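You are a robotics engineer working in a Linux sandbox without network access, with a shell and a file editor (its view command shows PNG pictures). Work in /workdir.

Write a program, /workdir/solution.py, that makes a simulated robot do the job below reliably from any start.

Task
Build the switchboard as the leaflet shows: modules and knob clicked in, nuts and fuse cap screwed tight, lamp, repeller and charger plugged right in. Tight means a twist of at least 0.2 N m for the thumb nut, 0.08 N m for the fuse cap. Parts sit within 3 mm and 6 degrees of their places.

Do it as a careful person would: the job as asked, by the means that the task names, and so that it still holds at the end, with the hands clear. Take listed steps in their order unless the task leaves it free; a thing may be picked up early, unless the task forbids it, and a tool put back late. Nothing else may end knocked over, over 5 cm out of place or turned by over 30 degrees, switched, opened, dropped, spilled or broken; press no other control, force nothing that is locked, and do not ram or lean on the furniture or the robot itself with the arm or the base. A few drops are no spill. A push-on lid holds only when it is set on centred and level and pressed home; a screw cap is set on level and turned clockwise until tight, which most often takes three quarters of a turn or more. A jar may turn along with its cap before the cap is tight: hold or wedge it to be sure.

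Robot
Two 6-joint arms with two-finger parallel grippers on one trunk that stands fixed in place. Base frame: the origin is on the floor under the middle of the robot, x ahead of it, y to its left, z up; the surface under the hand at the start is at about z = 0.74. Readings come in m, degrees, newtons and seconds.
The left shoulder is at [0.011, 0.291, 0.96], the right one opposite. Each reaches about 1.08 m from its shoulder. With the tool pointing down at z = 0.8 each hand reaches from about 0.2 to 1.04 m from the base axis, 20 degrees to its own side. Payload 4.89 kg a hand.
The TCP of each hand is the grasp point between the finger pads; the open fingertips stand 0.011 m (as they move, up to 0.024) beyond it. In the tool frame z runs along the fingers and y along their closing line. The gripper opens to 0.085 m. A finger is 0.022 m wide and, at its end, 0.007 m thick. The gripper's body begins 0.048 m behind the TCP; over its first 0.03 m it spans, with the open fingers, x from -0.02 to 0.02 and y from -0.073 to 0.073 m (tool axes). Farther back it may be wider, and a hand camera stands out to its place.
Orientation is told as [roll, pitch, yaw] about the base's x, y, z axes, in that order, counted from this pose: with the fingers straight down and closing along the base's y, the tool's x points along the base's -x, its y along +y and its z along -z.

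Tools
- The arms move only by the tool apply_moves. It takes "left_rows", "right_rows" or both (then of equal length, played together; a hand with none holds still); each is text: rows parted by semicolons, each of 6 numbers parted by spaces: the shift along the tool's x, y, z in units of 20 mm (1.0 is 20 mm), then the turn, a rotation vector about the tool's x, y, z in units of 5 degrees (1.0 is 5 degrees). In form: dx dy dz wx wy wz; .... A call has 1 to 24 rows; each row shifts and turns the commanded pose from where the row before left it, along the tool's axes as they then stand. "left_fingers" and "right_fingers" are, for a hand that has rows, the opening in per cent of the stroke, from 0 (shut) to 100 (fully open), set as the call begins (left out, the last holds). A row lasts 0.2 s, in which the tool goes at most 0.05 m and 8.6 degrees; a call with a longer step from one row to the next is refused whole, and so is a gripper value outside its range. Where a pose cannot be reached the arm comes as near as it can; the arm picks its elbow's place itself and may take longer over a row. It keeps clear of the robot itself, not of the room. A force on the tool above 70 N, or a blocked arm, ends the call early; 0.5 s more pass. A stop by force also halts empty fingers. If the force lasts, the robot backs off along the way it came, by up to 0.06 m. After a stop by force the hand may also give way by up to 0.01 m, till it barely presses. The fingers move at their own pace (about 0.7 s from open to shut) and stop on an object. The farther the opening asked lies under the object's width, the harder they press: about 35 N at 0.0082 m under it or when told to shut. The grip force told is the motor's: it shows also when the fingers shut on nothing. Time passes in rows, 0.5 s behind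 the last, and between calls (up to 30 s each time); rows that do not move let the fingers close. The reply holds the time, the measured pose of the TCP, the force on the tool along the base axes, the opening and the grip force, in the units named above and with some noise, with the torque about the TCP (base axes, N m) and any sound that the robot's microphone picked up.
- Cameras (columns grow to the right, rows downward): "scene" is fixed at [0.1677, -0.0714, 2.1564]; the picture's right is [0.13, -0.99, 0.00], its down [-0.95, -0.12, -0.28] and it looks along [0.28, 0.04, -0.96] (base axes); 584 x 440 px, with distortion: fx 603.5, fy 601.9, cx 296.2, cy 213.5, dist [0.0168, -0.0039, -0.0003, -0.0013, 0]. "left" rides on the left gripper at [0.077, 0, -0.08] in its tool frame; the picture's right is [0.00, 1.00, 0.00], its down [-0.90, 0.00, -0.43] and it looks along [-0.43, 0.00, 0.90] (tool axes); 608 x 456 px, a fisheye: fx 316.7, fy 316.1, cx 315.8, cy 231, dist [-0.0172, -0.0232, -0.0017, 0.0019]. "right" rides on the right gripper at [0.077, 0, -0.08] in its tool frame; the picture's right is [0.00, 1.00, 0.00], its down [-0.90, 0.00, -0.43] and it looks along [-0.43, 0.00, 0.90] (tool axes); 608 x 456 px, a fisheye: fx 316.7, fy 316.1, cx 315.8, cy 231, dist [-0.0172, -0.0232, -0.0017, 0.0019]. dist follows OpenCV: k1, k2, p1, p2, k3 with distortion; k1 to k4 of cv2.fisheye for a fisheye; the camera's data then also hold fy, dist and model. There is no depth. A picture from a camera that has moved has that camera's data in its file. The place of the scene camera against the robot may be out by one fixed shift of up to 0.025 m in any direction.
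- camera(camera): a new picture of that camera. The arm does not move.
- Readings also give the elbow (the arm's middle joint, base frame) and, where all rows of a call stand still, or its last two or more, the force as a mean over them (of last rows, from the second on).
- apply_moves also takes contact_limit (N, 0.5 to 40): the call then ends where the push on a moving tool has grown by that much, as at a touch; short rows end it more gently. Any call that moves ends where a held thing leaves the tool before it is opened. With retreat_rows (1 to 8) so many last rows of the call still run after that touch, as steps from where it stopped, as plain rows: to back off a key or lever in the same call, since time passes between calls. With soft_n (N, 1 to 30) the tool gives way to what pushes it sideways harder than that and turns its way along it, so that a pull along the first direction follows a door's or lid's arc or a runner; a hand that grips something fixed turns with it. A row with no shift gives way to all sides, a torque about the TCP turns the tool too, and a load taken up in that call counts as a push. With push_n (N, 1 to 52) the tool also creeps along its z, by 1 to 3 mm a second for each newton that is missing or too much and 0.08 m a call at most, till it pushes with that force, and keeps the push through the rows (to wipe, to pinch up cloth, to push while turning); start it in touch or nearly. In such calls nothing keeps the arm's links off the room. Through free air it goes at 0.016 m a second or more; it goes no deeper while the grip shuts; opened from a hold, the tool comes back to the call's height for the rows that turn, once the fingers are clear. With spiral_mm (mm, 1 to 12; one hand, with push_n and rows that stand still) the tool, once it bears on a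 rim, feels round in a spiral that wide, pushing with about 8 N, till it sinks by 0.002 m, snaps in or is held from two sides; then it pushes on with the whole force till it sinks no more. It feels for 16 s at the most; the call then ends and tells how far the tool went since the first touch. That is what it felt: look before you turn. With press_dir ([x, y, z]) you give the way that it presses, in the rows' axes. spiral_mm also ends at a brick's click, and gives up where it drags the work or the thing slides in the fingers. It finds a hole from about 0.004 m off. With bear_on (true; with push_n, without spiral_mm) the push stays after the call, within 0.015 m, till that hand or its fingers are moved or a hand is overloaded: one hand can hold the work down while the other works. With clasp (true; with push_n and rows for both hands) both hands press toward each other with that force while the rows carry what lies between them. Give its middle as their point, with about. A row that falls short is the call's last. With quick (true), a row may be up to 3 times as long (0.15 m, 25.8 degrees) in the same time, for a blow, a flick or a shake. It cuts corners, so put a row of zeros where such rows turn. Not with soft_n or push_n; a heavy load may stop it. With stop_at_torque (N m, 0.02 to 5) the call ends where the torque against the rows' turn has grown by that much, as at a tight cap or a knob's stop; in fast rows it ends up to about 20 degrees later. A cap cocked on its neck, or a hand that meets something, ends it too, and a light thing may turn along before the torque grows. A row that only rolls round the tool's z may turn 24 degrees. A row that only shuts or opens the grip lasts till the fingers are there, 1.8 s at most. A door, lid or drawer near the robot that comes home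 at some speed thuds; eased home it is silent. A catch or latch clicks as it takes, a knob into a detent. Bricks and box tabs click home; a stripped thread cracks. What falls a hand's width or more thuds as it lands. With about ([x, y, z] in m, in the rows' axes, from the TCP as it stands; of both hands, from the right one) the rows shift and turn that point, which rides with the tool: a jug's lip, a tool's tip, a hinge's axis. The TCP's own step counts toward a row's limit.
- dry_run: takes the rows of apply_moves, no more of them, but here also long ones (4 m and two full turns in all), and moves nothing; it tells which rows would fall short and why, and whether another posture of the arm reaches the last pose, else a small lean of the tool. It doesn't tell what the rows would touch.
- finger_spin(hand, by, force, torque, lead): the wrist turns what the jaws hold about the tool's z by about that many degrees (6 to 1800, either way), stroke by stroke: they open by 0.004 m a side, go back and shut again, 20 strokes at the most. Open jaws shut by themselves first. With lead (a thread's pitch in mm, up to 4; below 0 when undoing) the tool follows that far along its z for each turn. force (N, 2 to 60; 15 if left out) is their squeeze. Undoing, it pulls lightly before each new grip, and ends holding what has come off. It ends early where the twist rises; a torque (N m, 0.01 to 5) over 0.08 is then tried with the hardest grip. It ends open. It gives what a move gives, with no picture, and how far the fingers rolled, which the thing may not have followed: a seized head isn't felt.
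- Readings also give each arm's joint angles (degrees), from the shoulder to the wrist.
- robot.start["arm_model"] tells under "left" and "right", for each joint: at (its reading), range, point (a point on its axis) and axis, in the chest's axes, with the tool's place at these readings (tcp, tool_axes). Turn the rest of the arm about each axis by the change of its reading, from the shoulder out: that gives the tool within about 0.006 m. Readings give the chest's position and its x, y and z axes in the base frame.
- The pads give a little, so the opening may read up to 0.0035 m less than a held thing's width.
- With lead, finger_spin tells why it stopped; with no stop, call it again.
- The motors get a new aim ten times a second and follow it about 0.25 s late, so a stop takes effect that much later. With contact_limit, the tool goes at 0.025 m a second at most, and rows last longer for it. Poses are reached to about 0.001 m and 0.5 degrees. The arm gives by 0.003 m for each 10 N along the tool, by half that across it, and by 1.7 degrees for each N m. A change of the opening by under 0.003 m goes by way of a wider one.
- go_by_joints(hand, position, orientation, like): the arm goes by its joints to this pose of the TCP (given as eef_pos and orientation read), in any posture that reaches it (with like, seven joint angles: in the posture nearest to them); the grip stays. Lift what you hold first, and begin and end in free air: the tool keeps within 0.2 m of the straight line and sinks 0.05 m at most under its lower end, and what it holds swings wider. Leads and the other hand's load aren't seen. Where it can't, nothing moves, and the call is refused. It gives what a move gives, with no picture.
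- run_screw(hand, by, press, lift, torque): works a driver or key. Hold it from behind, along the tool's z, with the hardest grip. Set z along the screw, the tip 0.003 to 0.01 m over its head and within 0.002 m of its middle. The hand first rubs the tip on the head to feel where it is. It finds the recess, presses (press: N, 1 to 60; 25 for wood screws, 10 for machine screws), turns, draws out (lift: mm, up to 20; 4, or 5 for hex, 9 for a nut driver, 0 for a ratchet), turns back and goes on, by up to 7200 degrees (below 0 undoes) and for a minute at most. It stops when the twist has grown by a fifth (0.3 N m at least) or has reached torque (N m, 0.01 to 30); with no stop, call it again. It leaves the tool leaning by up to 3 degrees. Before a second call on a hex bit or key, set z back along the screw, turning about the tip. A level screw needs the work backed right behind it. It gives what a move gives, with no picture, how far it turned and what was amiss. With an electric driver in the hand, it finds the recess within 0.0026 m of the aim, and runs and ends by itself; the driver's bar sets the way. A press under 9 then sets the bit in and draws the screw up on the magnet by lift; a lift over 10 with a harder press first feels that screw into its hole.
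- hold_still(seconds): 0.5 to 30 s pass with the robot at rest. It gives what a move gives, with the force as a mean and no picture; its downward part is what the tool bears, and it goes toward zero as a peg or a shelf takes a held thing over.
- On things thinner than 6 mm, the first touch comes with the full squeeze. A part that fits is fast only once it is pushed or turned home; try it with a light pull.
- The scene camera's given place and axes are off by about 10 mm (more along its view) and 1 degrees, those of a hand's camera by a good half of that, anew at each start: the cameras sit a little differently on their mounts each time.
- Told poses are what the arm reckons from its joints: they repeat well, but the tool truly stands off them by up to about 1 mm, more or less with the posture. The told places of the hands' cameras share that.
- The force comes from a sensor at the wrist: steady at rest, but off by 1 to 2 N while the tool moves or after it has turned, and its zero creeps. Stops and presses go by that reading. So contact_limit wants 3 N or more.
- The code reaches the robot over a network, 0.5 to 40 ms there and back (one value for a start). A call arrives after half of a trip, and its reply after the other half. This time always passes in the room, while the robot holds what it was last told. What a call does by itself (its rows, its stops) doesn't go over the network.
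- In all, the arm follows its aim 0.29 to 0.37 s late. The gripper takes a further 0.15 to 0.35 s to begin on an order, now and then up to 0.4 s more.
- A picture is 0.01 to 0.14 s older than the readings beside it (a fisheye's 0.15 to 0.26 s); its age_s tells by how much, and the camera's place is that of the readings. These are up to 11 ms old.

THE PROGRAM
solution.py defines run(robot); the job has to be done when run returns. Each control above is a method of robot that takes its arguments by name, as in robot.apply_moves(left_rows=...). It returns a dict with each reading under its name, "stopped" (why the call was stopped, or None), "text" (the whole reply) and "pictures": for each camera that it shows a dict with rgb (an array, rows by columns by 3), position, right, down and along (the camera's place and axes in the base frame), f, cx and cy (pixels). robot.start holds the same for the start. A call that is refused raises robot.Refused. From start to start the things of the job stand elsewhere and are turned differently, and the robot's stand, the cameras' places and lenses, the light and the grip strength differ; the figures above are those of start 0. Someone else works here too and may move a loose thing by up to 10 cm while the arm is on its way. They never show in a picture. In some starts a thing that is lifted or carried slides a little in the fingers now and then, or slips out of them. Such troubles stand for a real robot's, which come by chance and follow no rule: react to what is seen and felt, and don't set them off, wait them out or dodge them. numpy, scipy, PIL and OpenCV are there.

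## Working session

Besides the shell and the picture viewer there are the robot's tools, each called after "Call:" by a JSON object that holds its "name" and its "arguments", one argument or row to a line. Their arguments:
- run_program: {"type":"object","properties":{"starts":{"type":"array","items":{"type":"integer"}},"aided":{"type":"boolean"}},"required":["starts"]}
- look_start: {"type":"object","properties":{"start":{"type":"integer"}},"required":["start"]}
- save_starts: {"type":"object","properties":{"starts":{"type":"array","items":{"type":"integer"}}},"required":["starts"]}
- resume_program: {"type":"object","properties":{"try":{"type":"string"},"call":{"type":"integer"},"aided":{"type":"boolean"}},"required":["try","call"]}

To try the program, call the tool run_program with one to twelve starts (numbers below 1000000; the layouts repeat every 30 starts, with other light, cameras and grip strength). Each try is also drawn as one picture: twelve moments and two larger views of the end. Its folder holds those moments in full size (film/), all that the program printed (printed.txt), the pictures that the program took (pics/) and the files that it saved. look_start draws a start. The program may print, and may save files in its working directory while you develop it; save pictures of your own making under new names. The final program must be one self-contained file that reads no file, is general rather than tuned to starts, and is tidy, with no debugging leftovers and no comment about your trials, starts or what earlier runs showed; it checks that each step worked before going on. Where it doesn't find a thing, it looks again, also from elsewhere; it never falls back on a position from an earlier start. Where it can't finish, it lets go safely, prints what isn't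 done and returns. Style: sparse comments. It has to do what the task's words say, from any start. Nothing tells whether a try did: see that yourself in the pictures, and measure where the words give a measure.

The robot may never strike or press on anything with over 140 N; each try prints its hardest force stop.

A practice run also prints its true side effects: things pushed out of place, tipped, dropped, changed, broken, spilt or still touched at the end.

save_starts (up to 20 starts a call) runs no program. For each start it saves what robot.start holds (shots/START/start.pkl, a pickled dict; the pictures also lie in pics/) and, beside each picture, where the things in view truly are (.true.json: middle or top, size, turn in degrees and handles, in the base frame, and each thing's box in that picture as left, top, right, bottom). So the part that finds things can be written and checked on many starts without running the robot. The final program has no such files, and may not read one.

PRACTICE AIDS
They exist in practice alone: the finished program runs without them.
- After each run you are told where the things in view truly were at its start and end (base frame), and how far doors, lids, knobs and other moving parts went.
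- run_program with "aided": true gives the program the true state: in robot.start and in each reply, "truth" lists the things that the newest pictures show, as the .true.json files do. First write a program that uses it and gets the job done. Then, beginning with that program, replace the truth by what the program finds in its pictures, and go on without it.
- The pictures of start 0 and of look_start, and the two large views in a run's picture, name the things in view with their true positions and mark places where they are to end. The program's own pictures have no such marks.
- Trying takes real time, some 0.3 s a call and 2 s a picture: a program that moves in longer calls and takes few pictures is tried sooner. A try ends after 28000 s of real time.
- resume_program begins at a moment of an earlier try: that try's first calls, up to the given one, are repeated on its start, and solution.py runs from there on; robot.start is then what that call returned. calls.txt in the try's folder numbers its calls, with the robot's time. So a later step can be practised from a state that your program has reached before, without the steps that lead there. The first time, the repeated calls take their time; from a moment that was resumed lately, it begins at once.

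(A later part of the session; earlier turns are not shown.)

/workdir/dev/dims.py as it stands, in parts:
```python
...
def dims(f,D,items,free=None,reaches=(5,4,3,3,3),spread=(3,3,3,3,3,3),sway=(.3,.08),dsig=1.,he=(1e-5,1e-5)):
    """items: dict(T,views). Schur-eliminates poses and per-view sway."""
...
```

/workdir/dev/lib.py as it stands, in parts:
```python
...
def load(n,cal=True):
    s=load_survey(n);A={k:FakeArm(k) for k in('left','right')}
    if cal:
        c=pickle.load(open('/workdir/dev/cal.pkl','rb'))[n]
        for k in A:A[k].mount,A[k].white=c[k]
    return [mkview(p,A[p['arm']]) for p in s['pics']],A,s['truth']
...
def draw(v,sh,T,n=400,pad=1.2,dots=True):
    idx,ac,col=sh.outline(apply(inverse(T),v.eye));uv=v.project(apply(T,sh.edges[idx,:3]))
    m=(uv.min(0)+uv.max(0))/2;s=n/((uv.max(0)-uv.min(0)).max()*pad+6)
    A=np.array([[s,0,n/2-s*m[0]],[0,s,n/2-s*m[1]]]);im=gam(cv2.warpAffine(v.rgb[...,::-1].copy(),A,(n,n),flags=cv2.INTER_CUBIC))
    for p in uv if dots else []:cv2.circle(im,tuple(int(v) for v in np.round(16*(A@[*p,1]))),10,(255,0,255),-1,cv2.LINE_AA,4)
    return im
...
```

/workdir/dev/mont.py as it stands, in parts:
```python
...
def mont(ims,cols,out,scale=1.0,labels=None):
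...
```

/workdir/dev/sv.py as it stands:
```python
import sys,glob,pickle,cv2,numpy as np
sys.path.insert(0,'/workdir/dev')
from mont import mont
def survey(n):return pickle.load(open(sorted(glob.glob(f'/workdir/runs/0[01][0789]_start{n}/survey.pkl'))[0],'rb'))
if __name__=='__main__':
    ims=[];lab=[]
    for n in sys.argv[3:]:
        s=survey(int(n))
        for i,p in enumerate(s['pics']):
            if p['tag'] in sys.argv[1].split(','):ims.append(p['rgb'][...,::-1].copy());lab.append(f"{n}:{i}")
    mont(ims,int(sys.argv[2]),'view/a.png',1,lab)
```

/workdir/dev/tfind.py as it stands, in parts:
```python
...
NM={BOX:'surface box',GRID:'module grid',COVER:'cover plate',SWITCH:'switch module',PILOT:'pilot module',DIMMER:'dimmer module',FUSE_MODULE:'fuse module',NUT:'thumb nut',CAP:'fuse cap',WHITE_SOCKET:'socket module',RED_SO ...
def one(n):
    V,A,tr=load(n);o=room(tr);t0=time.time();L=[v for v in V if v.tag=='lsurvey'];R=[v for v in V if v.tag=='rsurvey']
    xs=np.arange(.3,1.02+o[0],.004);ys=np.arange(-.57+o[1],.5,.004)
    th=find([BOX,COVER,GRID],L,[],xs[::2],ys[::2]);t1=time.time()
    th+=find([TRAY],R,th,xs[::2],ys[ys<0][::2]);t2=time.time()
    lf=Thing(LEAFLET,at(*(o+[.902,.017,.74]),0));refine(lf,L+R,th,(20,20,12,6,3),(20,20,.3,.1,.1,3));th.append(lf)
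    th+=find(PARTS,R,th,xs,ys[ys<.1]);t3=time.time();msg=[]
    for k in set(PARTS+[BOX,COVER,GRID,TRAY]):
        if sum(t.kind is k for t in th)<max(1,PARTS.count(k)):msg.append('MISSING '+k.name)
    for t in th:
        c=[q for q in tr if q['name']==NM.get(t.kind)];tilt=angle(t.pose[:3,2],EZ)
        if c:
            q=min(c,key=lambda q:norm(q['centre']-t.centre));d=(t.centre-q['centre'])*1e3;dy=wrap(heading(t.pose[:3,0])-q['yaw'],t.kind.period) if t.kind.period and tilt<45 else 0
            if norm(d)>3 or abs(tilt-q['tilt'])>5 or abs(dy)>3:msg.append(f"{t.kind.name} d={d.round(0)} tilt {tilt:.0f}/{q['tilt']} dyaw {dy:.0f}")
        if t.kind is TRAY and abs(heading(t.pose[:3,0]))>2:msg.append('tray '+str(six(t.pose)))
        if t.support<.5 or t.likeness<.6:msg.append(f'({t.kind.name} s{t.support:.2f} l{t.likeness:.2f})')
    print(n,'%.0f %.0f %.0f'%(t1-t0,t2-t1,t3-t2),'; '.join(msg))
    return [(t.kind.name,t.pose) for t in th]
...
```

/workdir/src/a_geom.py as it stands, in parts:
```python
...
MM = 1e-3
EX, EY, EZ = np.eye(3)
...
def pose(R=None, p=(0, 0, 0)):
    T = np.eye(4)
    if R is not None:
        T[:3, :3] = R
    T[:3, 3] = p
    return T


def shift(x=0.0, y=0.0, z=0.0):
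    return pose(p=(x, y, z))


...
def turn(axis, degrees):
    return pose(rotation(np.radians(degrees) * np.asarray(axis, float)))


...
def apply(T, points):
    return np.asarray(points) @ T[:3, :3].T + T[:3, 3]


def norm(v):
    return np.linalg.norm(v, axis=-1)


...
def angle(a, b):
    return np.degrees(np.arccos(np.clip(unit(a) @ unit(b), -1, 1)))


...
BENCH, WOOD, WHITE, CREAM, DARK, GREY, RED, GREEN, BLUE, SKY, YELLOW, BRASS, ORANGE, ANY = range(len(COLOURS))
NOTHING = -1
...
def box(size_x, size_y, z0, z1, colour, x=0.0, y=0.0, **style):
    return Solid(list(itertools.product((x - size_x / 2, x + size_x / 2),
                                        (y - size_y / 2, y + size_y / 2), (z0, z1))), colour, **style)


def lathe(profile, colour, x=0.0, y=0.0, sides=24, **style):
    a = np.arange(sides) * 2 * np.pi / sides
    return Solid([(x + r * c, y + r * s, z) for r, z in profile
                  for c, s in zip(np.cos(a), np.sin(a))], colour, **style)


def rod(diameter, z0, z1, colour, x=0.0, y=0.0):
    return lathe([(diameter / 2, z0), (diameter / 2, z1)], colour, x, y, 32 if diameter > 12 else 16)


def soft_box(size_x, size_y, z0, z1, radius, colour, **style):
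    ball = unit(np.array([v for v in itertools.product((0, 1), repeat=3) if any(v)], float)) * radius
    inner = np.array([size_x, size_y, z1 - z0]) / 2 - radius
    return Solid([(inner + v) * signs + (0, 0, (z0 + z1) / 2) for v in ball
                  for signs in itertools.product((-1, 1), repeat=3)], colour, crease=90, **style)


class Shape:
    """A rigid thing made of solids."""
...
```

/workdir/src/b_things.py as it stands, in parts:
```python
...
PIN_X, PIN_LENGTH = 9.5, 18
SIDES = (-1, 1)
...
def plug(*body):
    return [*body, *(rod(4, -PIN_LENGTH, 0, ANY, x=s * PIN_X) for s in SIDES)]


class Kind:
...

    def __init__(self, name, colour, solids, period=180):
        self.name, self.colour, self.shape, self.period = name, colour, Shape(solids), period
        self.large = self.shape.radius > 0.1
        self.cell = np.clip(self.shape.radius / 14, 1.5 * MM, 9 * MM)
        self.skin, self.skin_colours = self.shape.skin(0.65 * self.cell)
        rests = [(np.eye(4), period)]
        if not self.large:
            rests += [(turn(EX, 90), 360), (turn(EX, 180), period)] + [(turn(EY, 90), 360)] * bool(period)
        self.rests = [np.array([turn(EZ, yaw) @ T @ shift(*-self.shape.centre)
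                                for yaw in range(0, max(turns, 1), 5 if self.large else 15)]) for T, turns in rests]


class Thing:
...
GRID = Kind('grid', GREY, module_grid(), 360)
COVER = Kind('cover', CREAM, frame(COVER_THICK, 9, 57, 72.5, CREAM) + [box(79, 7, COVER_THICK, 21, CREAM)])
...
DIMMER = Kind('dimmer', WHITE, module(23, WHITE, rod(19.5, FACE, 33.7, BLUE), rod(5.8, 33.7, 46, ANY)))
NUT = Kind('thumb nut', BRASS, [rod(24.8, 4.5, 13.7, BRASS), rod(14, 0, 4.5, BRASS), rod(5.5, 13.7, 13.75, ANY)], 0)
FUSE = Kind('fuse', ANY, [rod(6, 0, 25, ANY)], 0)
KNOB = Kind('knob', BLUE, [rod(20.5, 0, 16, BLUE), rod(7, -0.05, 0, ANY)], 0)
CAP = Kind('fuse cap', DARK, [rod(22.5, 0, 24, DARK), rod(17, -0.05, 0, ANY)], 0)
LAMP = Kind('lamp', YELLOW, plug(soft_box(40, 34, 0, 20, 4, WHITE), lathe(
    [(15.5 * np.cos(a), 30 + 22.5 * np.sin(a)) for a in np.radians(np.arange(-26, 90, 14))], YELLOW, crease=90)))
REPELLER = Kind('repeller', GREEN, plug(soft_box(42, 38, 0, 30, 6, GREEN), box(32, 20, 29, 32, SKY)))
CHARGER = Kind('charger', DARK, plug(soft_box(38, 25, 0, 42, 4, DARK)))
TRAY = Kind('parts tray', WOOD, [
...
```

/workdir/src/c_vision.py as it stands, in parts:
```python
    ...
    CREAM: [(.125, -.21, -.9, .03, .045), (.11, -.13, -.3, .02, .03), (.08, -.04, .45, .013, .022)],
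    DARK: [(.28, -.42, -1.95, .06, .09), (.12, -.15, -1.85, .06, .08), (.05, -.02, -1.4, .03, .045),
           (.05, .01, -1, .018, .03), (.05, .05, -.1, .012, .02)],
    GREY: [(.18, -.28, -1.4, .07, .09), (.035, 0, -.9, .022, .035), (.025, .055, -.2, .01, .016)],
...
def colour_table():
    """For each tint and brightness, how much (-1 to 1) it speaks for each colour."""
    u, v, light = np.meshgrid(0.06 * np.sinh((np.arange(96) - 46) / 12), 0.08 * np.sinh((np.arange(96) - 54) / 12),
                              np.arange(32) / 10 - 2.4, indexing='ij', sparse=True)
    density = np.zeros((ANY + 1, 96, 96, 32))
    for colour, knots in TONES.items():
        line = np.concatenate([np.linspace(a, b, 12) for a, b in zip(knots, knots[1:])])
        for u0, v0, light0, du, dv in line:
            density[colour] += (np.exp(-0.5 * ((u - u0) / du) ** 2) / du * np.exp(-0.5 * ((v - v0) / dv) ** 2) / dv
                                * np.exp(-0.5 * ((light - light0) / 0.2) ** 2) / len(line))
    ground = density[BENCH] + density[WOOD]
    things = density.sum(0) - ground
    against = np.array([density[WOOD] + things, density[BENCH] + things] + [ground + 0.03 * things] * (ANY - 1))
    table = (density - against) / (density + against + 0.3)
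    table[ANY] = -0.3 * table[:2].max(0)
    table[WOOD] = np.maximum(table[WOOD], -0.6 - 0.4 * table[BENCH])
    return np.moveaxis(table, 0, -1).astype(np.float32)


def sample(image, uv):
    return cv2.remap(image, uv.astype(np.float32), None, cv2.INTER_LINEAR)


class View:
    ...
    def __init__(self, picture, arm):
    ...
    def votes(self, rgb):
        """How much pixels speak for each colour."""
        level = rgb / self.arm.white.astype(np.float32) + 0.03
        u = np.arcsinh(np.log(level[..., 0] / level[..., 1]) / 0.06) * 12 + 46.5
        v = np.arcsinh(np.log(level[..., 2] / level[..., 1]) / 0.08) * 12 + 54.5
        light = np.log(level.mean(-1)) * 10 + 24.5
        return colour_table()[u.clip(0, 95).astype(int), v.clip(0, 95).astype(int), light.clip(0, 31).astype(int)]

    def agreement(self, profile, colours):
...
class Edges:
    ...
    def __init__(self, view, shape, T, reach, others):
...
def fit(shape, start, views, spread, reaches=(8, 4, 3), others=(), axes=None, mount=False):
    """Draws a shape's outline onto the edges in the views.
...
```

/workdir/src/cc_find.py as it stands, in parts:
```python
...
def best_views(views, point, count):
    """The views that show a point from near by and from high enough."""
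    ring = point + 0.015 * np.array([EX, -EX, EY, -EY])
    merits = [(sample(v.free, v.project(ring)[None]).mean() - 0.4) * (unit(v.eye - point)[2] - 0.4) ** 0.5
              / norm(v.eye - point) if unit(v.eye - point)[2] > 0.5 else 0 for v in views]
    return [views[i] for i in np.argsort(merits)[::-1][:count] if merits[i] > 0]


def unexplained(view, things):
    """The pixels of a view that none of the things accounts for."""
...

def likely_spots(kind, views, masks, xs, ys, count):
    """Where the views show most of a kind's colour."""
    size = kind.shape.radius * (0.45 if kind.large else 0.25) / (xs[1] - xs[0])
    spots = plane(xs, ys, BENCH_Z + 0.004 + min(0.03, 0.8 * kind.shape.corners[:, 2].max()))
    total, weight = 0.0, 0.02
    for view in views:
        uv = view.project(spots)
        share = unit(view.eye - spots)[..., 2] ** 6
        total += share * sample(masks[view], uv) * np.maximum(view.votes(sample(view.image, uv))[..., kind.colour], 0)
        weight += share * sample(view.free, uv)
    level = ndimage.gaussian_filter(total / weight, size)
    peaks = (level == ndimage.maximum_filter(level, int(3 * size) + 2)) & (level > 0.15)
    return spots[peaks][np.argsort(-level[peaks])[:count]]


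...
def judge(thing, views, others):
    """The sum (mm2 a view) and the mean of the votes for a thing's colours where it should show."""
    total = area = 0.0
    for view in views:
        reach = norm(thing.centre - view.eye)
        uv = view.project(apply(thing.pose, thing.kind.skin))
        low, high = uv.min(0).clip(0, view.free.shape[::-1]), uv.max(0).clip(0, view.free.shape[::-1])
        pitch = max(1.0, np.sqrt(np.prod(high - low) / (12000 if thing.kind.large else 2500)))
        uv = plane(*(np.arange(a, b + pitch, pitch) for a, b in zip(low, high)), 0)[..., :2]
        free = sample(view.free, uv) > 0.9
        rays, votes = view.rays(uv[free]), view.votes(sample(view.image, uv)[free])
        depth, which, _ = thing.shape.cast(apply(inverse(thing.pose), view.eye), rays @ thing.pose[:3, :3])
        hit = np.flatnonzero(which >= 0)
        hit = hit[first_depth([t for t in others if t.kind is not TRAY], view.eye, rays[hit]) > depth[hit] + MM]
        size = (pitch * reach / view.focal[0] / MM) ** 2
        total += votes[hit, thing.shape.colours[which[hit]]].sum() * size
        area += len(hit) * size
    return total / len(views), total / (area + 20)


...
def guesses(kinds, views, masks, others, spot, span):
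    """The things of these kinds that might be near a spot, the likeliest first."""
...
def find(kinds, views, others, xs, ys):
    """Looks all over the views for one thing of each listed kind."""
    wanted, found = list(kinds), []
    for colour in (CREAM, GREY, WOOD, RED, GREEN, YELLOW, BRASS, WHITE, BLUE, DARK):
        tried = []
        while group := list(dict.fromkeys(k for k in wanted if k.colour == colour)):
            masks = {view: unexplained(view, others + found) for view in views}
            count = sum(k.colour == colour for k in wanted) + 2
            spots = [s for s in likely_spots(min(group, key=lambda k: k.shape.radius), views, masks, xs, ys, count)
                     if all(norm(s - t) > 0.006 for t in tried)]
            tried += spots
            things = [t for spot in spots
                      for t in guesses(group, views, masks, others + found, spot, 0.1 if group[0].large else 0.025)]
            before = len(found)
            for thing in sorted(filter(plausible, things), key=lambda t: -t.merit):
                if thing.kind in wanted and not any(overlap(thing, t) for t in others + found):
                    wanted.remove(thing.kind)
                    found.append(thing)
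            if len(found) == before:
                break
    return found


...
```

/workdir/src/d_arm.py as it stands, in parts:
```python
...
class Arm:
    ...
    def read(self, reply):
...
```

View /workdir/view/a.png

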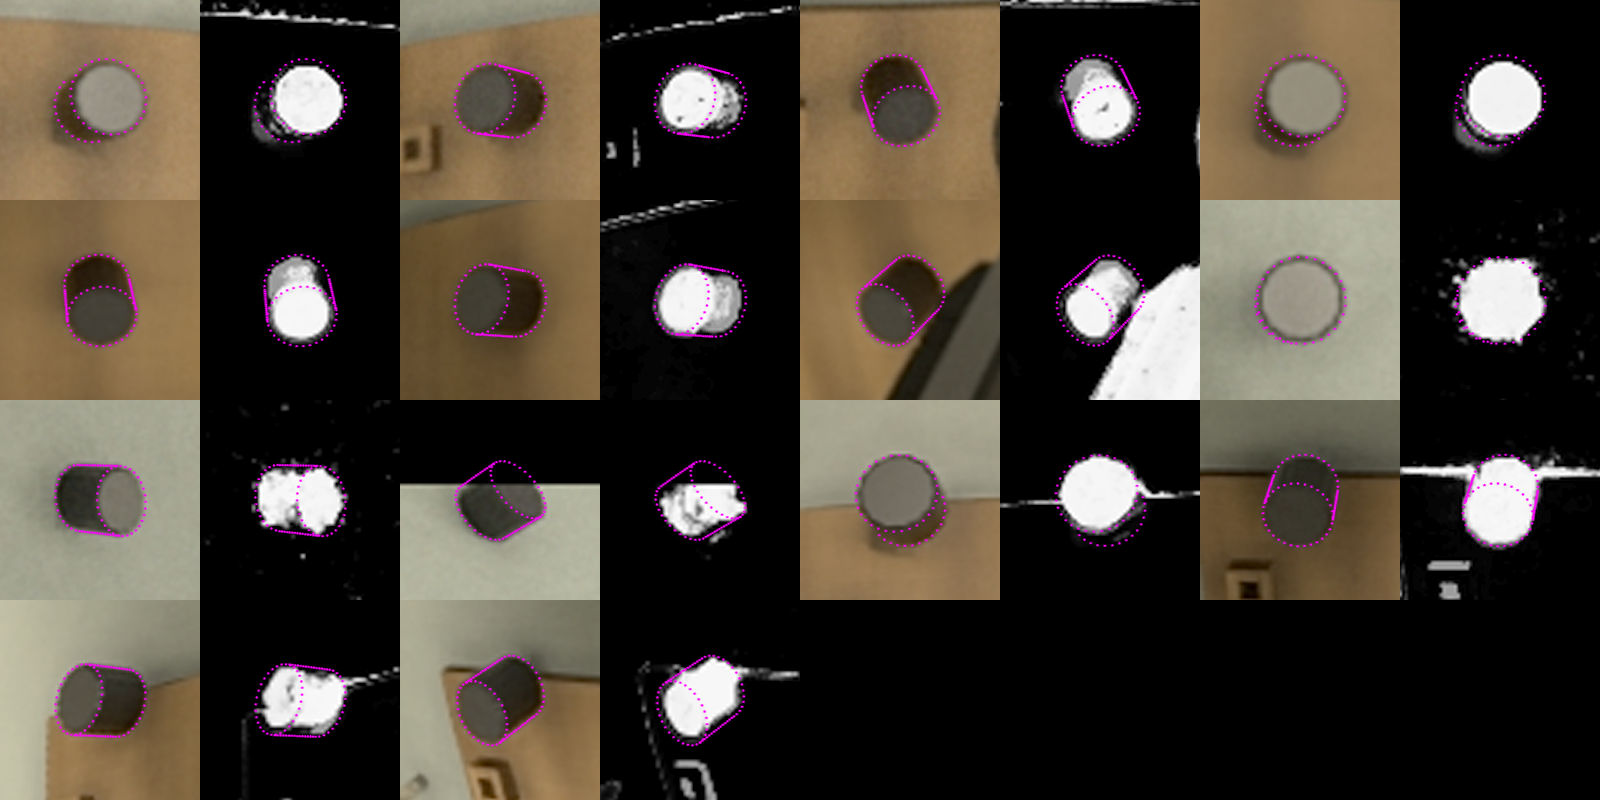

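```bash
cd /workdir; python - <<'E'
s=open('src/c_vision.py').read()
s=s.replace("""    table[WOOD] = np.maximum(table[WOOD], -0.6 - 0.4 * table[BENCH])
""","""    table[WOOD] = np.maximum(table[WOOD], -0.5 - 0.5 * table[BENCH])
    table[DARK] = np.maximum(table[DARK], np.clip(-2.5 * (light + 1.15), -1, 0.4) - (table[WOOD] < 0.1))
""")
open('src/c_vision.py','w').write(s)
s=open('src/cc_find.py').read()
s=s.replace("""        size = (pitch * reach / view.focal[0] / MM) ** 2
        total += votes[hit, thing.shape.colours[which[hit]]].sum() * size
        area += len(hit) * size
""","""        colours = np.full(free.shape, NOTHING)
        colours[free] = thing.shape.colours[which]
        mixed = ndimage.maximum_filter(colours, 3) > ndimage.minimum_filter(colours, 3, mode='constant', cval=NOTHING)
        sizes = np.where(mixed[free][hit], 0.3, 1) * (pitch * reach / view.focal[0] / MM) ** 2
        total += votes[hit, colours[free][hit]] @ sizes
        area += sizes.sum()
""")
open('src/cc_find.py','w').write(s)
E
sed -i "s/if t.support<.5 or t.likeness<.6:/if t.kind is not LEAFLET and (t.support<.5 or t.likeness<.6):/" dev/tfind.py
time python dev/tfind.py | sort -n
```

```text
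0 1 1 9 (fuse cap s0.76 l0.50)
1 2 1 9 thumb nut d=[-2. -1. -1.] tilt 6/0 dyaw 0; (switch s0.73 l0.54); (fuse cap s0.75 l0.51)
2 2 1 8 (fuse cap s0.86 l0.59)
3 2 1 9 
4 1 1 9 MISSING switch; switch d=[-1.  1.  0.] tilt 5/0 dyaw -0; (fuse cap s0.79 l0.50)
5 2 1 9 thumb nut d=[-2.  1. -2.] tilt 9/47 dyaw 0
6 1 1 9 switch d=[ 0. -2.  0.] tilt 5/0 dyaw -0; (fuse cap s0.77 l0.52)
7 2 1 10 (fuse cap s0.74 l0.56)
8 2 1 9 MISSING thumb nut
9 2 1 9 MISSING pilot light; MISSING thumb nut; cover d=[-3. -0.  0.] tilt 1/0 dyaw 0; thumb nut d=[-3. -1.  1.] tilt 89/50 dyaw 0; (thumb nut s0.55 l0.55); (fuse cap s0.72 l0.49)
10 2 0 9 MISSING cover; (fuse cap s0.76 l0.58)
11 1 0 8 (fuse cap s0.78 l0.54)
12 2 1 9 MISSING fuse cap
13 2 1 10 MISSING fuse cap
14 2 0 9 thumb nut d=[ 0.  0. -3.] tilt 21/39 dyaw 0
15 2 1 9 (fuse cap s0.81 l0.54)
16 2 1 10 grid d=[-0.  1.  1.] tilt 9/9 dyaw 180
17 2 1 9 switch d=[1. 1. 0.] tilt 7/0 dyaw 0; (fuse cap s0.76 l0.57)
18 2 1 10 (fuse cap s0.74 l0.51)
19 1 1 9 (fuse cap s0.74 l0.52)
20 2 1 9 (fuse cap s0.70 l0.49)
21 2 1 11 (fuse cap s0.85 l0.50)
22 2 1 12 MISSING thumb nut; (fuse cap s0.73 l0.53)
23 2 1 10 MISSING cover; (thumb nut s0.69 l0.47); switch d=[ 1.  2. -1.] tilt 7/0 dyaw -0; (fuse cap s0.78 l0.59)
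24 2 1 10 (fuse cap s0.72 l0.48)
25 2 1 11 grid d=[ 1.  1. -0.] tilt 3/4 dyaw 180; (fuse cap s0.74 l0.55)
26 2 1 12 MISSING cover; (knob s0.75 l0.58)
27 1 1 12 MISSING thumb nut; (thumb nut s0.82 l0.60)
28 2 1 12 MISSING fuse cap; thumb nut d=[-1.  0.  2.] tilt 86/51 dyaw 0; (thumb nut s0.56 l0.57); (switch s0.67 l0.50)
29 2 1 12 (switch s0.69 l0.49); (fuse cap s0.81 l0.54)
real	3m3.642s
user	6m1.992s
sys	0m1.254s
```

```bash
cd /workdir; cat > dev/t2.py <<'E'
from tfind import *
F=pickle.load(open('dev/found.pkl','rb'));KN={k.name:k for k in list(globals().values()) if isinstance(k,Kind)}
ims=[];lab=[]
for n,k in[(4,SWITCH),(8,NUT),(9,PILOT),(9,NUT),(10,COVER),(12,CAP),(13,CAP),(22,NUT),(27,NUT),(23,COVER),(26,COVER),(28,CAP)]:
    V,A,tr=load(n);th=[Thing(KN[a],T) for a,T in F[n]]
    q=max([t for t in tr if t['name']==NM[k]],key=lambda q:min([norm(t.centre-q['centre']) for t in th if t.kind is k]+[9]))
    R=[v for v in V if v.tag==('lsurvey' if k.large else 'rsurvey')];c=np.array(q['centre'])
    print([t.kind.name for t in th if norm(t.centre-c)<.02])
    g=guesses([k],R,{v:unexplained(v,th) for v in R},th,c,.02)
    print(n,k.name,q['centre'],q['tilt'],[(round(t.merit),round(t.support,2),round(t.likeness,2),round(angle(t.pose[:3,2],EZ))) for t in g[:2]])
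    T=g[0].pose if g else shift(*c-k.shape.centre)
    for v in (best_views(R,c,4)*4)[:4]:ims.append(draw(v,k.shape,T,230,1.8));lab.append(n)
mont(ims,8,'view/a.png',1,lab)
E
python dev/t2.py | sed 's/np.float64//g'
```

```text
[]
4 switch [0.638, -0.438, 0.751] 87 [(396, (0.56), (0.35), 87)]
[]
8 thumb nut [0.517, -0.223, 0.751] 53 [(115, (0.5), (0.42), 171), (109, (0.51), (0.39), 4)]
[]
9 pilot light [0.603, -0.287, 0.765] 0 [(960, (0.82), (0.76), 0)]
[]
9 thumb nut [0.501, -0.184, 0.755] 0 [(168, (0.69), (0.45), 3), (137, (0.47), (0.46), 178)]
[]
10 cover [0.821, 0.319, 0.772] 0 [(7854, (0.7), (0.92), 0)]
[]
12 fuse cap [0.426, -0.331, 0.752] 0 [(208, (0.68), (0.45), 1)]
[]
13 fuse cap [0.387, -0.181, 0.752] 0 [(204, (0.75), (0.42), 1)]
[]
22 thumb nut [0.509, -0.181, 0.747] 0 [(146, (0.72), (0.38), 2), (114, (0.49), (0.38), 177)]
[]
27 thumb nut [0.332, -0.155, 0.747] 0 [(88, (0.54), (0.28), 56), (86, (0.69), (0.23), 4)]
[]
23 cover [0.724, 0.331, 0.772] 0 [(8227, (0.69), (0.93), 0)]
[]
26 cover [0.711, 0.194, 0.772] 0 [(7216, (0.71), (0.92), 0)]
[]
28 fuse cap [0.523, -0.315, 0.76] 0 [(190, (0.74), (0.45), 2), (86, (0.4), (0.31), 74)]
```

View /workdir/view/a.png

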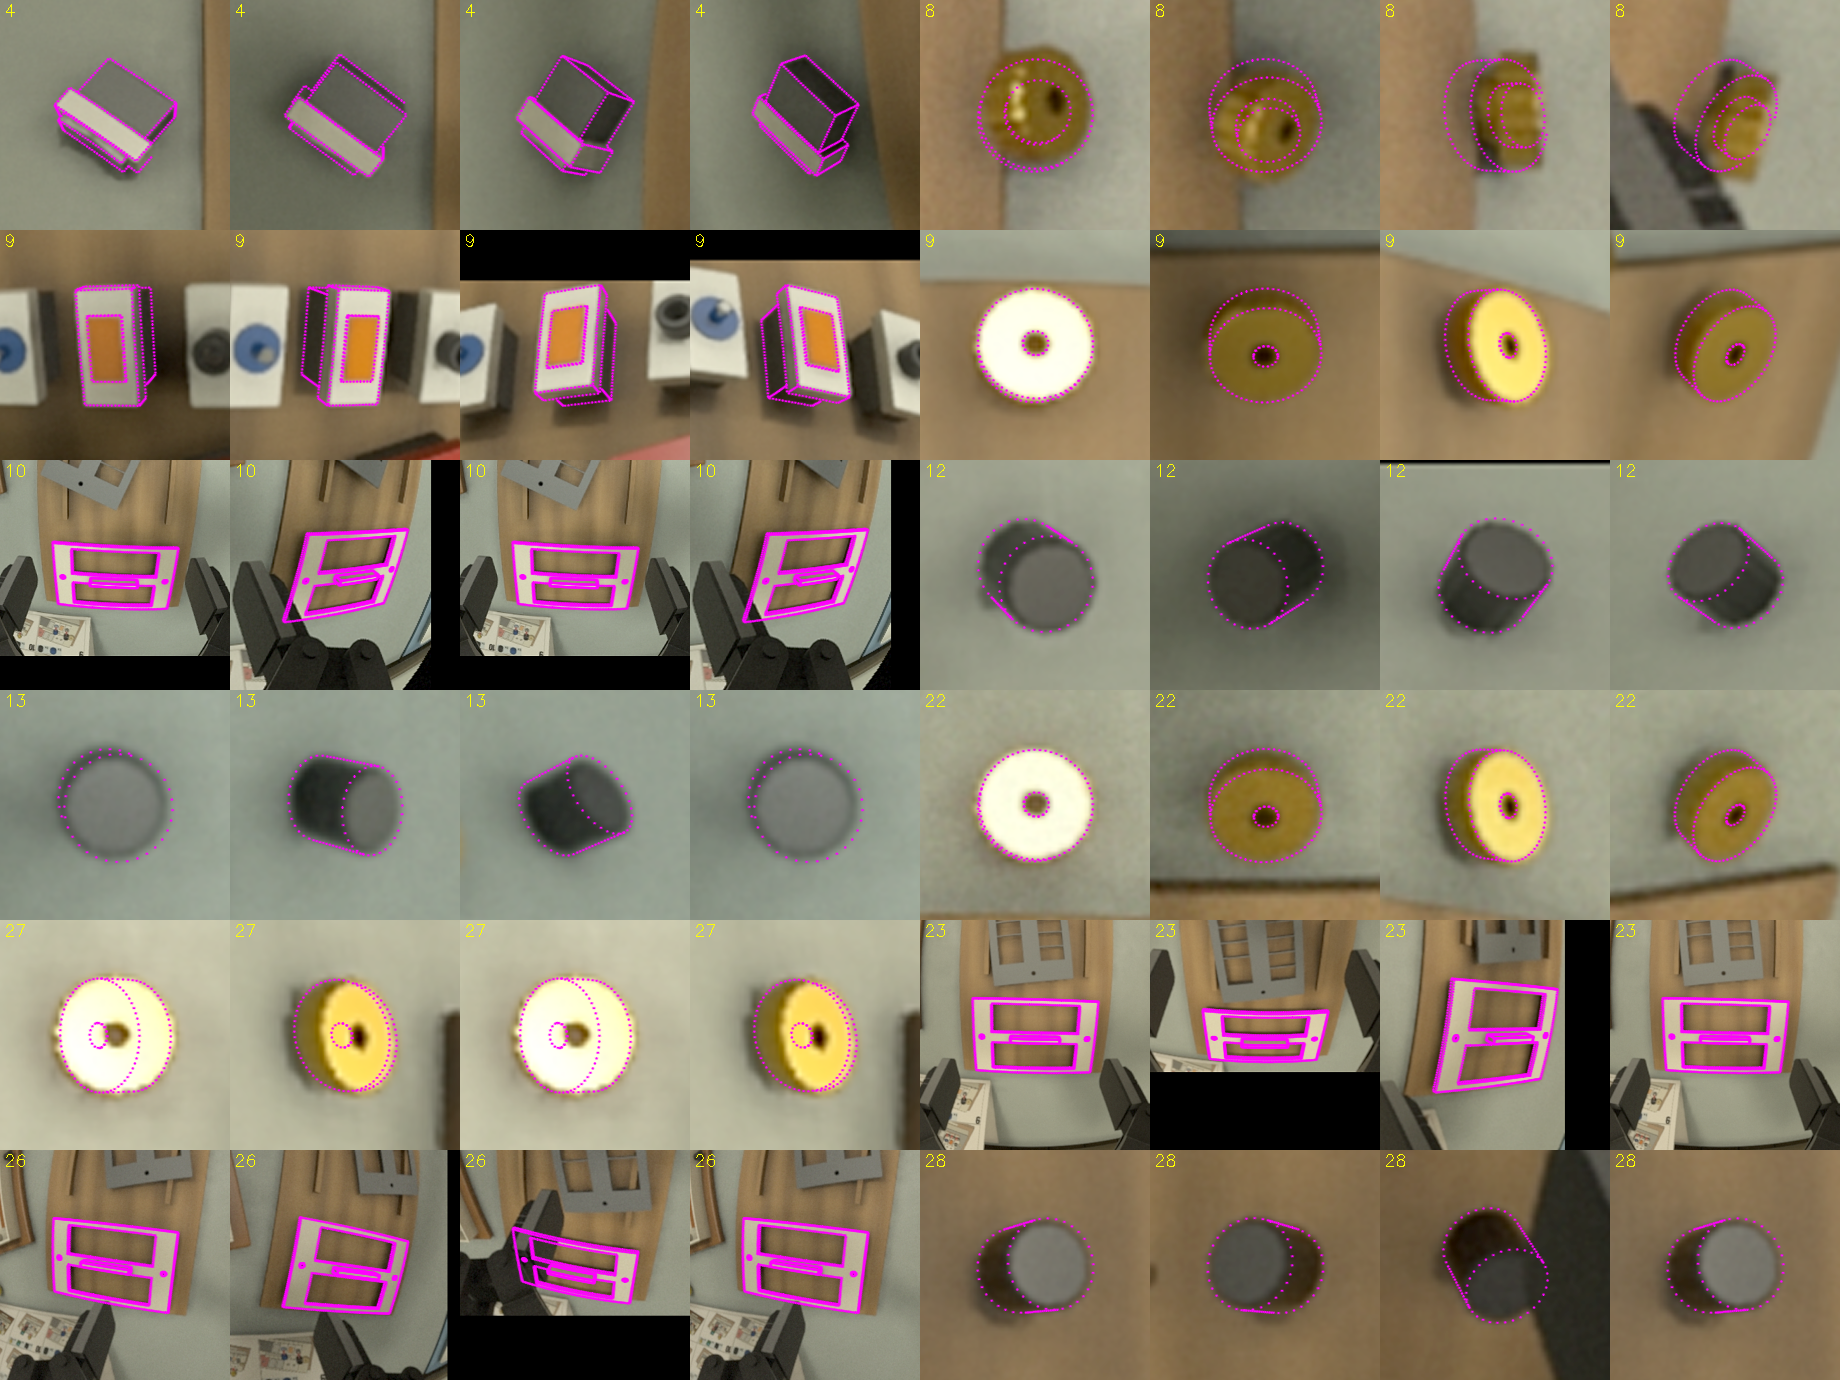

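```bash
cd /workdir; python - <<'E'
s=open('src/c_vision.py').read()
s=s.replace("""np.clip(-2.5 * (light + 1.15), -1, 0.4) - (table[WOOD] < 0.1))""","""np.minimum(np.clip(-2 * (light + 0.95), -1, 0.6),
                                                     0.2 - table[[RED, GREEN, BLUE, BRASS]].max(0)))""")
s=s.replace("""(.12, -.15, -1.85, .06, .08), (.05, -.02, -1.4, .03, .045),
           (.05, .01, -1, .018, .03), (.05, .05, -.1, .012, .02)]""","""(.1, -.15, -1.85, .07, .08), (.03, -.03, -1.45, .04, .05),
           (.04, .01, -.9, .022, .03), (.05, .05, -.1, .013, .02)]""")
s=s.replace("""        return colour_table()[u.clip(0, 95).astype(int), v.clip(0, 95).astype(int), light.clip(0, 31).astype(int)]
""","""        votes = colour_table()[u.clip(0, 95).astype(int), v.clip(0, 95).astype(int), light.clip(0, 31).astype(int)]
        for colour in (WHITE, CREAM, BRASS):
            votes[(rgb[..., 0] > 245) & (rgb[..., 1] > 190), colour] = 0.8
        return votes
""")
open('src/c_vision.py','w').write(s)
s=open('src/cc_find.py').read()
s=s.replace('''def likely_spots(kind, views, masks, xs, ys, count):
    """Where the views show most of a kind's colour."""
''','''def likely_spots(kinds, views, masks, xs, ys, count):
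    """Where the views show most of these kinds' colours."""
    kind = min(kinds, key=lambda k: k.shape.radius)
    colours = list({c for k in kinds for c in k.skin_colours} - {WOOD, WHITE, DARK, ANY} | {kind.colour})
''').replace("""        total += share * sample(masks[view], uv) * np.maximum(view.votes(sample(view.image, uv))[..., kind.colour], 0)
""","""        total += share * sample(masks[view], uv) * view.votes(sample(view.image, uv))[..., colours].max(-1).clip(0)
""").replace("likely_spots(min(group, key=lambda k: k.shape.radius), views","likely_spots(group, views").replace("in wanted) + 2","in wanted) + 4")
open('src/cc_find.py','w').write(s)
s=open('src/b_things.py').read()
s=s.replace("def __init__(self, name, colour, solids, period=180):","def __init__(self, name, colour, solids, period=180, leans=(90,)):").replace("rests += [(turn(EX, 90), 360), (turn(EX, 180), period)] + [(turn(EY, 90), 360)] * bool(period)","rests += [(turn(EX, lean), 360) for lean in leans] + [(turn(EX, 180), period)]\n            rests += [(turn(EY, 90), 360)] * bool(period)").replace("13.75, ANY)], 0)","13.75, ANY),\n                                rod(5.5, -0.05, 0, ANY)], 0, (48, 90))")
open('src/b_things.py','w').write(s)
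E
cat >> dev/lib.py <<'E'
KN={k.name:k for k in list(globals().values()) if isinstance(k,Kind)}
def found(n):return [Thing(KN[a],T) for a,T in pickle.load(open('/workdir/dev/found.pkl','rb'))[n]]
E
cat > dev/t1.py <<'E'
from dims import *
ims=[]
def go(k,f,D,ns,free=None,rng=.23,z=2,a=3,show=(0,1)):
    sh=Shape(f(D));items=[]
    for n in ns:
        V,A,tr=load(n);th=found(n)
        for t in th:
            if t.kind is k:
                vs=[v for v in best_views([v for v in V if v.arm.name==('left' if k.large else 'right')],t.centre,4) if norm(v.eye-t.centre)<rng]
                if len(vs)>1:o=[q for q in th if q is not t];items.append(dict(T=fit(sh,t.pose,vs,(2,2,2,3,3,3),(5,3),o)[0],views=vs,others=o,n=n))
    print(f.__name__,len(items),end=' ');sh=dims(f,D,items,free,spread=(2,2,z,a,a,3),reaches=(6,4,3,3,3))
    print('   foot/tilt',[(it['n'],round(float(apply(it['T'],sh.corners)[:,2].min()*1e3),1),round(angle(it['T'][:3,2],EZ))) for it in items[:12]])
    for i in show:ims.extend(draw(v,sh,items[i]['T'],330) for v in items[i]['views'][:2])
def pins(D):return [lathe([(D['pd']/2,0),(D['pd']/2,1.5-D['pl']),(D['pd']/4,-D['pl'])],ANY,x=s*9.5,sides=12,crease=80) for s in(-1,1)]
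def lamp(D):
    c,h=(D['top']+D['low'])/2,(D['top']-D['low'])/2;return [soft_box(D['x'],D['y'],0,D['z'],R,WHITE),lathe([(D['bd']/2*np.cos(a),c+h*np.sin(a)) for a in np.radians(np.arange(-84,90,14))],YELLOW,crease=90)]+pins(D)
def rep(D):return [soft_box(D['x'],D['y'],0,D['z'],R,GREEN),box(D['px'],D['py'],D['z']-1,D['pz'],SKY)]+pins(D)
def chg(D):return [soft_box(D['x'],D['y'],0,D['z'],R,DARK)]+pins(D)
def knob(D):return [rod(D['d'],0,D['z'],BLUE)]
R=4;go(LAMP,lamp,dict(x=40,y=34,z=20,bd=31,top=52,low=7,pd=4,pl=18),[8,2,18,26,0,3,4,6,9,10,13,16])
R=6;go(REPELLER,rep,dict(x=42,y=38,z=30,px=32,py=20,pz=32,pd=4,pl=18),[0,2,10,12,22,24,3,4,6,9,13,16])
R=4;go(CHARGER,chg,dict(x=38,y=25,z=42,pd=4,pl=18),[21,2,0,3,4,6,9,12,13,16,20,27])
go(KNOB,knob,dict(d=20.5,z=16),[24,12,0,2,3,4,9,11,16,18])
mont(ims,6,'view/a.png')
E
python dev/t1.py
```

```text
lamp 8 {'x': 39.82, 'y': 33.72, 'z': 20.22, 'bd': 32.44, 'top': 56.09, 'low': 8.87, 'pd': 4.0, 'pl': 18.0} support 0.722
   foot/tilt [(2, 746.5, 0), (3, 746.5, 0), (4, 747.3, 1), (6, 739.2, 0), (9, 745.6, 0), (10, 747.0, 1), (13, 746.5, 1), (16, 747.8, 0)]
rep 10 {'x': 41.15, 'y': 39.45, 'z': 29.78, 'px': 31.94, 'py': 19.92, 'pz': 31.53, 'pd': 2.35, 'pl': 16.92} support 0.740
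   foot/tilt [(0, 738.2, 97), (2, 748.0, 1), (22, 737.6, 91), (24, 736.5, 91), (3, 749.0, 1), (4, 749.2, 1), (6, 749.3, 0), (9, 748.1, 1), (13, 748.0, 2), (16, 749.0, 1)]
chg 7 {'x': 36.96, 'y': 24.41, 'z': 43.3, 'pd': 3.15, 'pl': 16.77} support 0.636
   foot/tilt [(21, 746.9, 91), (0, 746.9, 92), (4, 747.8, 92), (6, 740.5, 75), (12, 747.6, 91), (13, 745.6, 91), (20, 747.7, 92)]
knob 6 {'d': 20.52, 'z': 14.77} support 0.804
   foot/tilt [(2, 748.7, 3), (3, 748.2, 4), (4, 749.1, 1), (9, 748.4, 1), (16, 748.8, 2), (18, 748.3, 1)]
```

View /workdir/view/a.png

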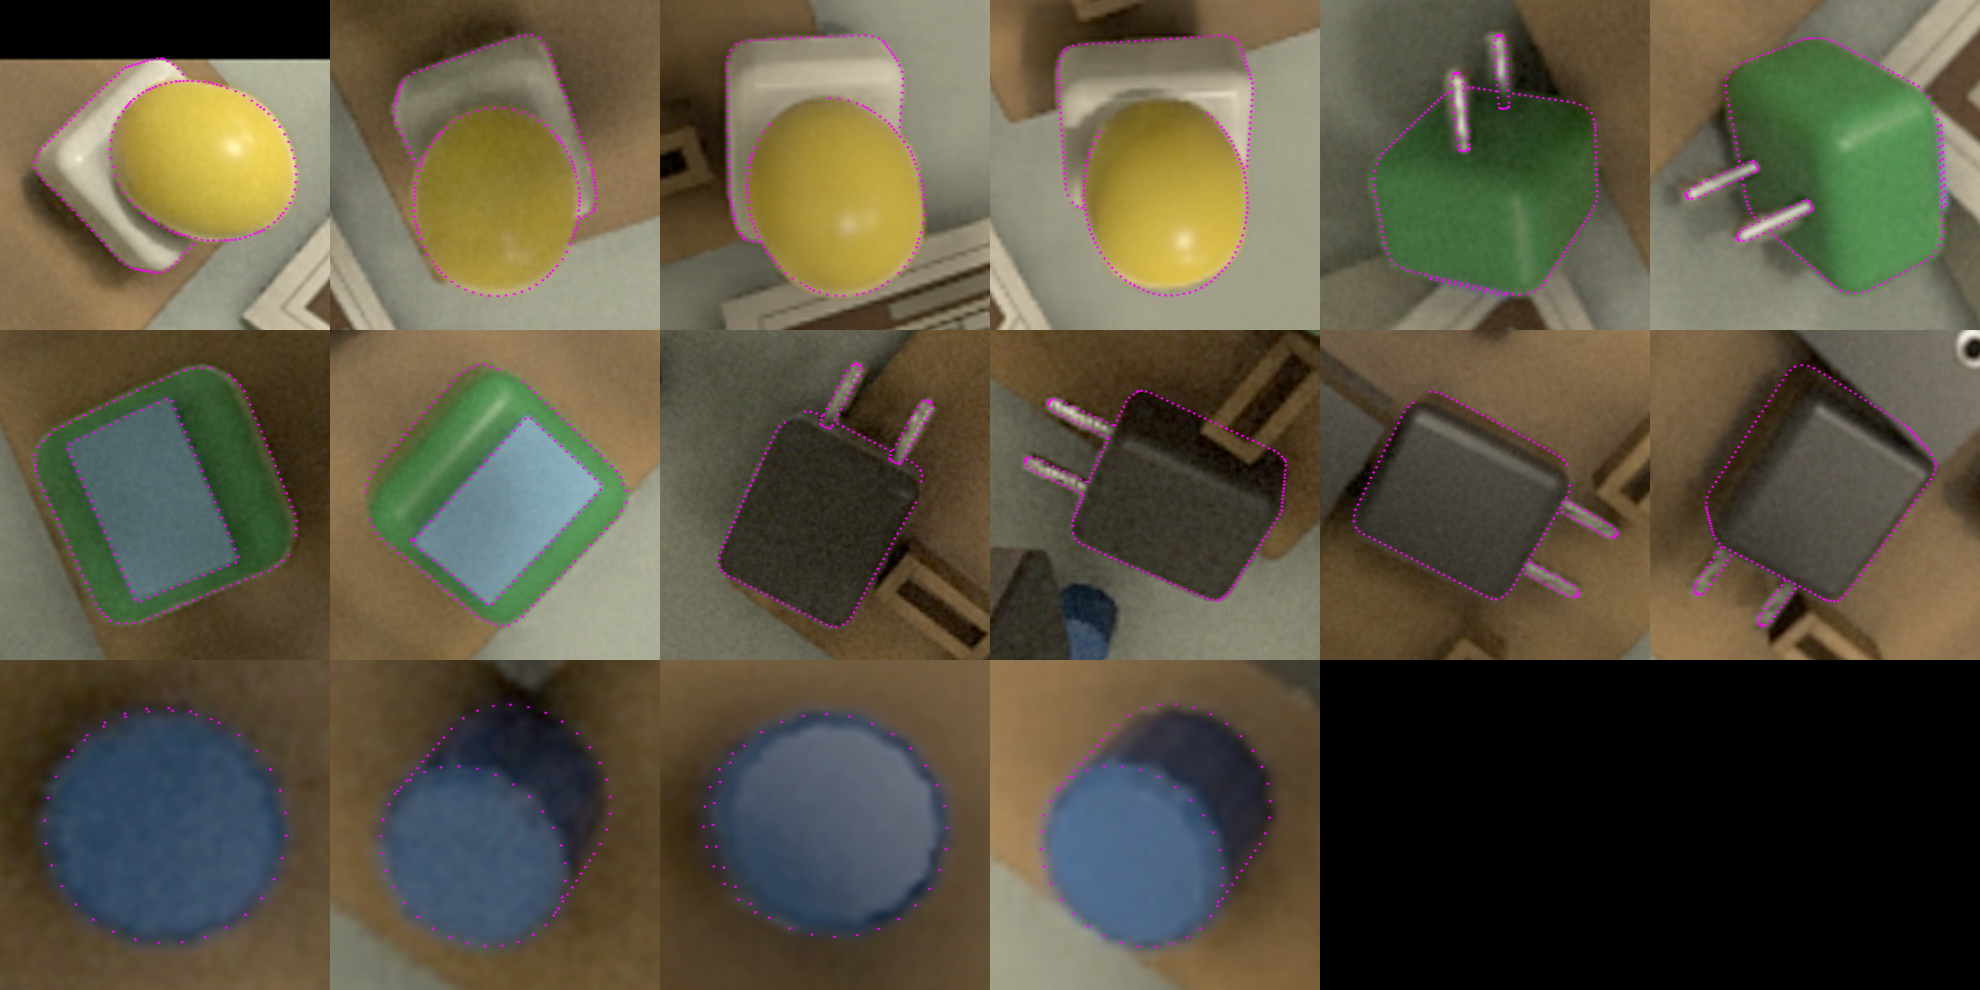

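```bash
cd /workdir; python - <<'E'
s=open('src/b_things.py').read()
s=s.replace("9.5, 18","9.5, 17").replace("(15.5 * np.cos(a), 30 + 22.5 * np.sin(a)) for a in np.radians(np.arange(-26, 90, 14))","(16.1 * np.cos(a), 32 + 23.5 * np.sin(a)) for a in np.radians(np.arange(-31, 90, 14.5))").replace("soft_box(42, 38, 0, 30, 6, GREEN), box(32, 20, 29, 32, SKY)","soft_box(42, 40, 0, 30, 6.5, GREEN), box(32, 20, 29, 31.6, SKY)").replace("soft_box(38, 25, 0, 42, 4, DARK)","soft_box(38, 25, 0, 44, 4.5, DARK)").replace("rod(20.5, 0, 16, BLUE)","rod(20.5, 0, 15.5, BLUE)")
s=s.replace("*(rod(4, -PIN_LENGTH, 0, ANY, x=s * PIN_X) for s in SIDES)]","*(lathe([(1.8, 0), (1.8, 1.5 - PIN_LENGTH), (1, -PIN_LENGTH)], ANY, s * PIN_X, sides=12, crease=80)\n                     for s in SIDES)]")
open('src/b_things.py','w').write(s)
s=open('dev/t1.py').read()
s=s[:s.index("R=4;go(LAMP")]+'''
def fr(D,col):
    X,Y,z,i,o,l=[D[k] for k in 'XYziol'];s=[box(2*l,2*i,0,z,col,pitch=3)]
    for k in(-1,1):s+=[box(2*l,Y/2-o,0,z,col,y=k*(Y/2+o)/2,pitch=3),box(X/2-l,Y,0,z,col,x=k*(X/2+l)/2,pitch=3),rod(D['h'],z,z+.05,ANY,x=k*90)]
    return s
def grid(D):return fr(D,GREY)+[box(D['div'],D['o']-D['i'],0,D['dz'],GREY,x=x,y=k*(D['o']+D['i'])/2,pitch=3) for k,xs in[(1,(-24,0,24)),(-1,(-48,-24,0,24))] for x in xs]
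def cover(D):return fr(D,CREAM)+[box(D['hl'],D['hw'],D['z'],D['hz'],CREAM)]
go(GRID,grid,dict(X=208,Y=130,z=14,i=13.5,o=52.5,l=71,h=6.8,div=2,dz=14),[0,2,3,4,9],rng=.3,show=[1])
go(COVER,cover,dict(X=208,Y=130,z=5.6,i=9,o=57,l=72.5,h=6.8,hl=79,hw=7,hz=21),[0,2,3,4,9],rng=.3,show=[1])
mont(ims,2,'view/a.png')
'''
open('dev/t1.py','w').write(s.replace("330)","850,.9)[150:700]"))
E
python dev/t1.py
```

```text
grid 5 {'X': 207.57, 'Y': 129.86, 'z': 5.2, 'i': 13.39, 'o': 52.62, 'l': 71.0, 'h': 6.79, 'div': 0.18, 'dz': 3.96} support 0.577
   foot/tilt [(0, 753.3, 4), (2, 756.5, 0), (3, 741.9, 7), (4, 740.4, 12), (9, 759.4, 0)]
cover 5 {'X': 208.02, 'Y': 130.26, 'z': 5.31, 'i': 8.68, 'o': 56.97, 'l': 72.43, 'h': 6.56, 'hl': 78.52, 'hw': 7.37, 'hz': 20.24} support 0.803
   foot/tilt [(0, 762.2, 0), (2, 761.3, 0), (3, 749.3, 0), (4, 761.6, 0), (9, 761.1, 0)]
```

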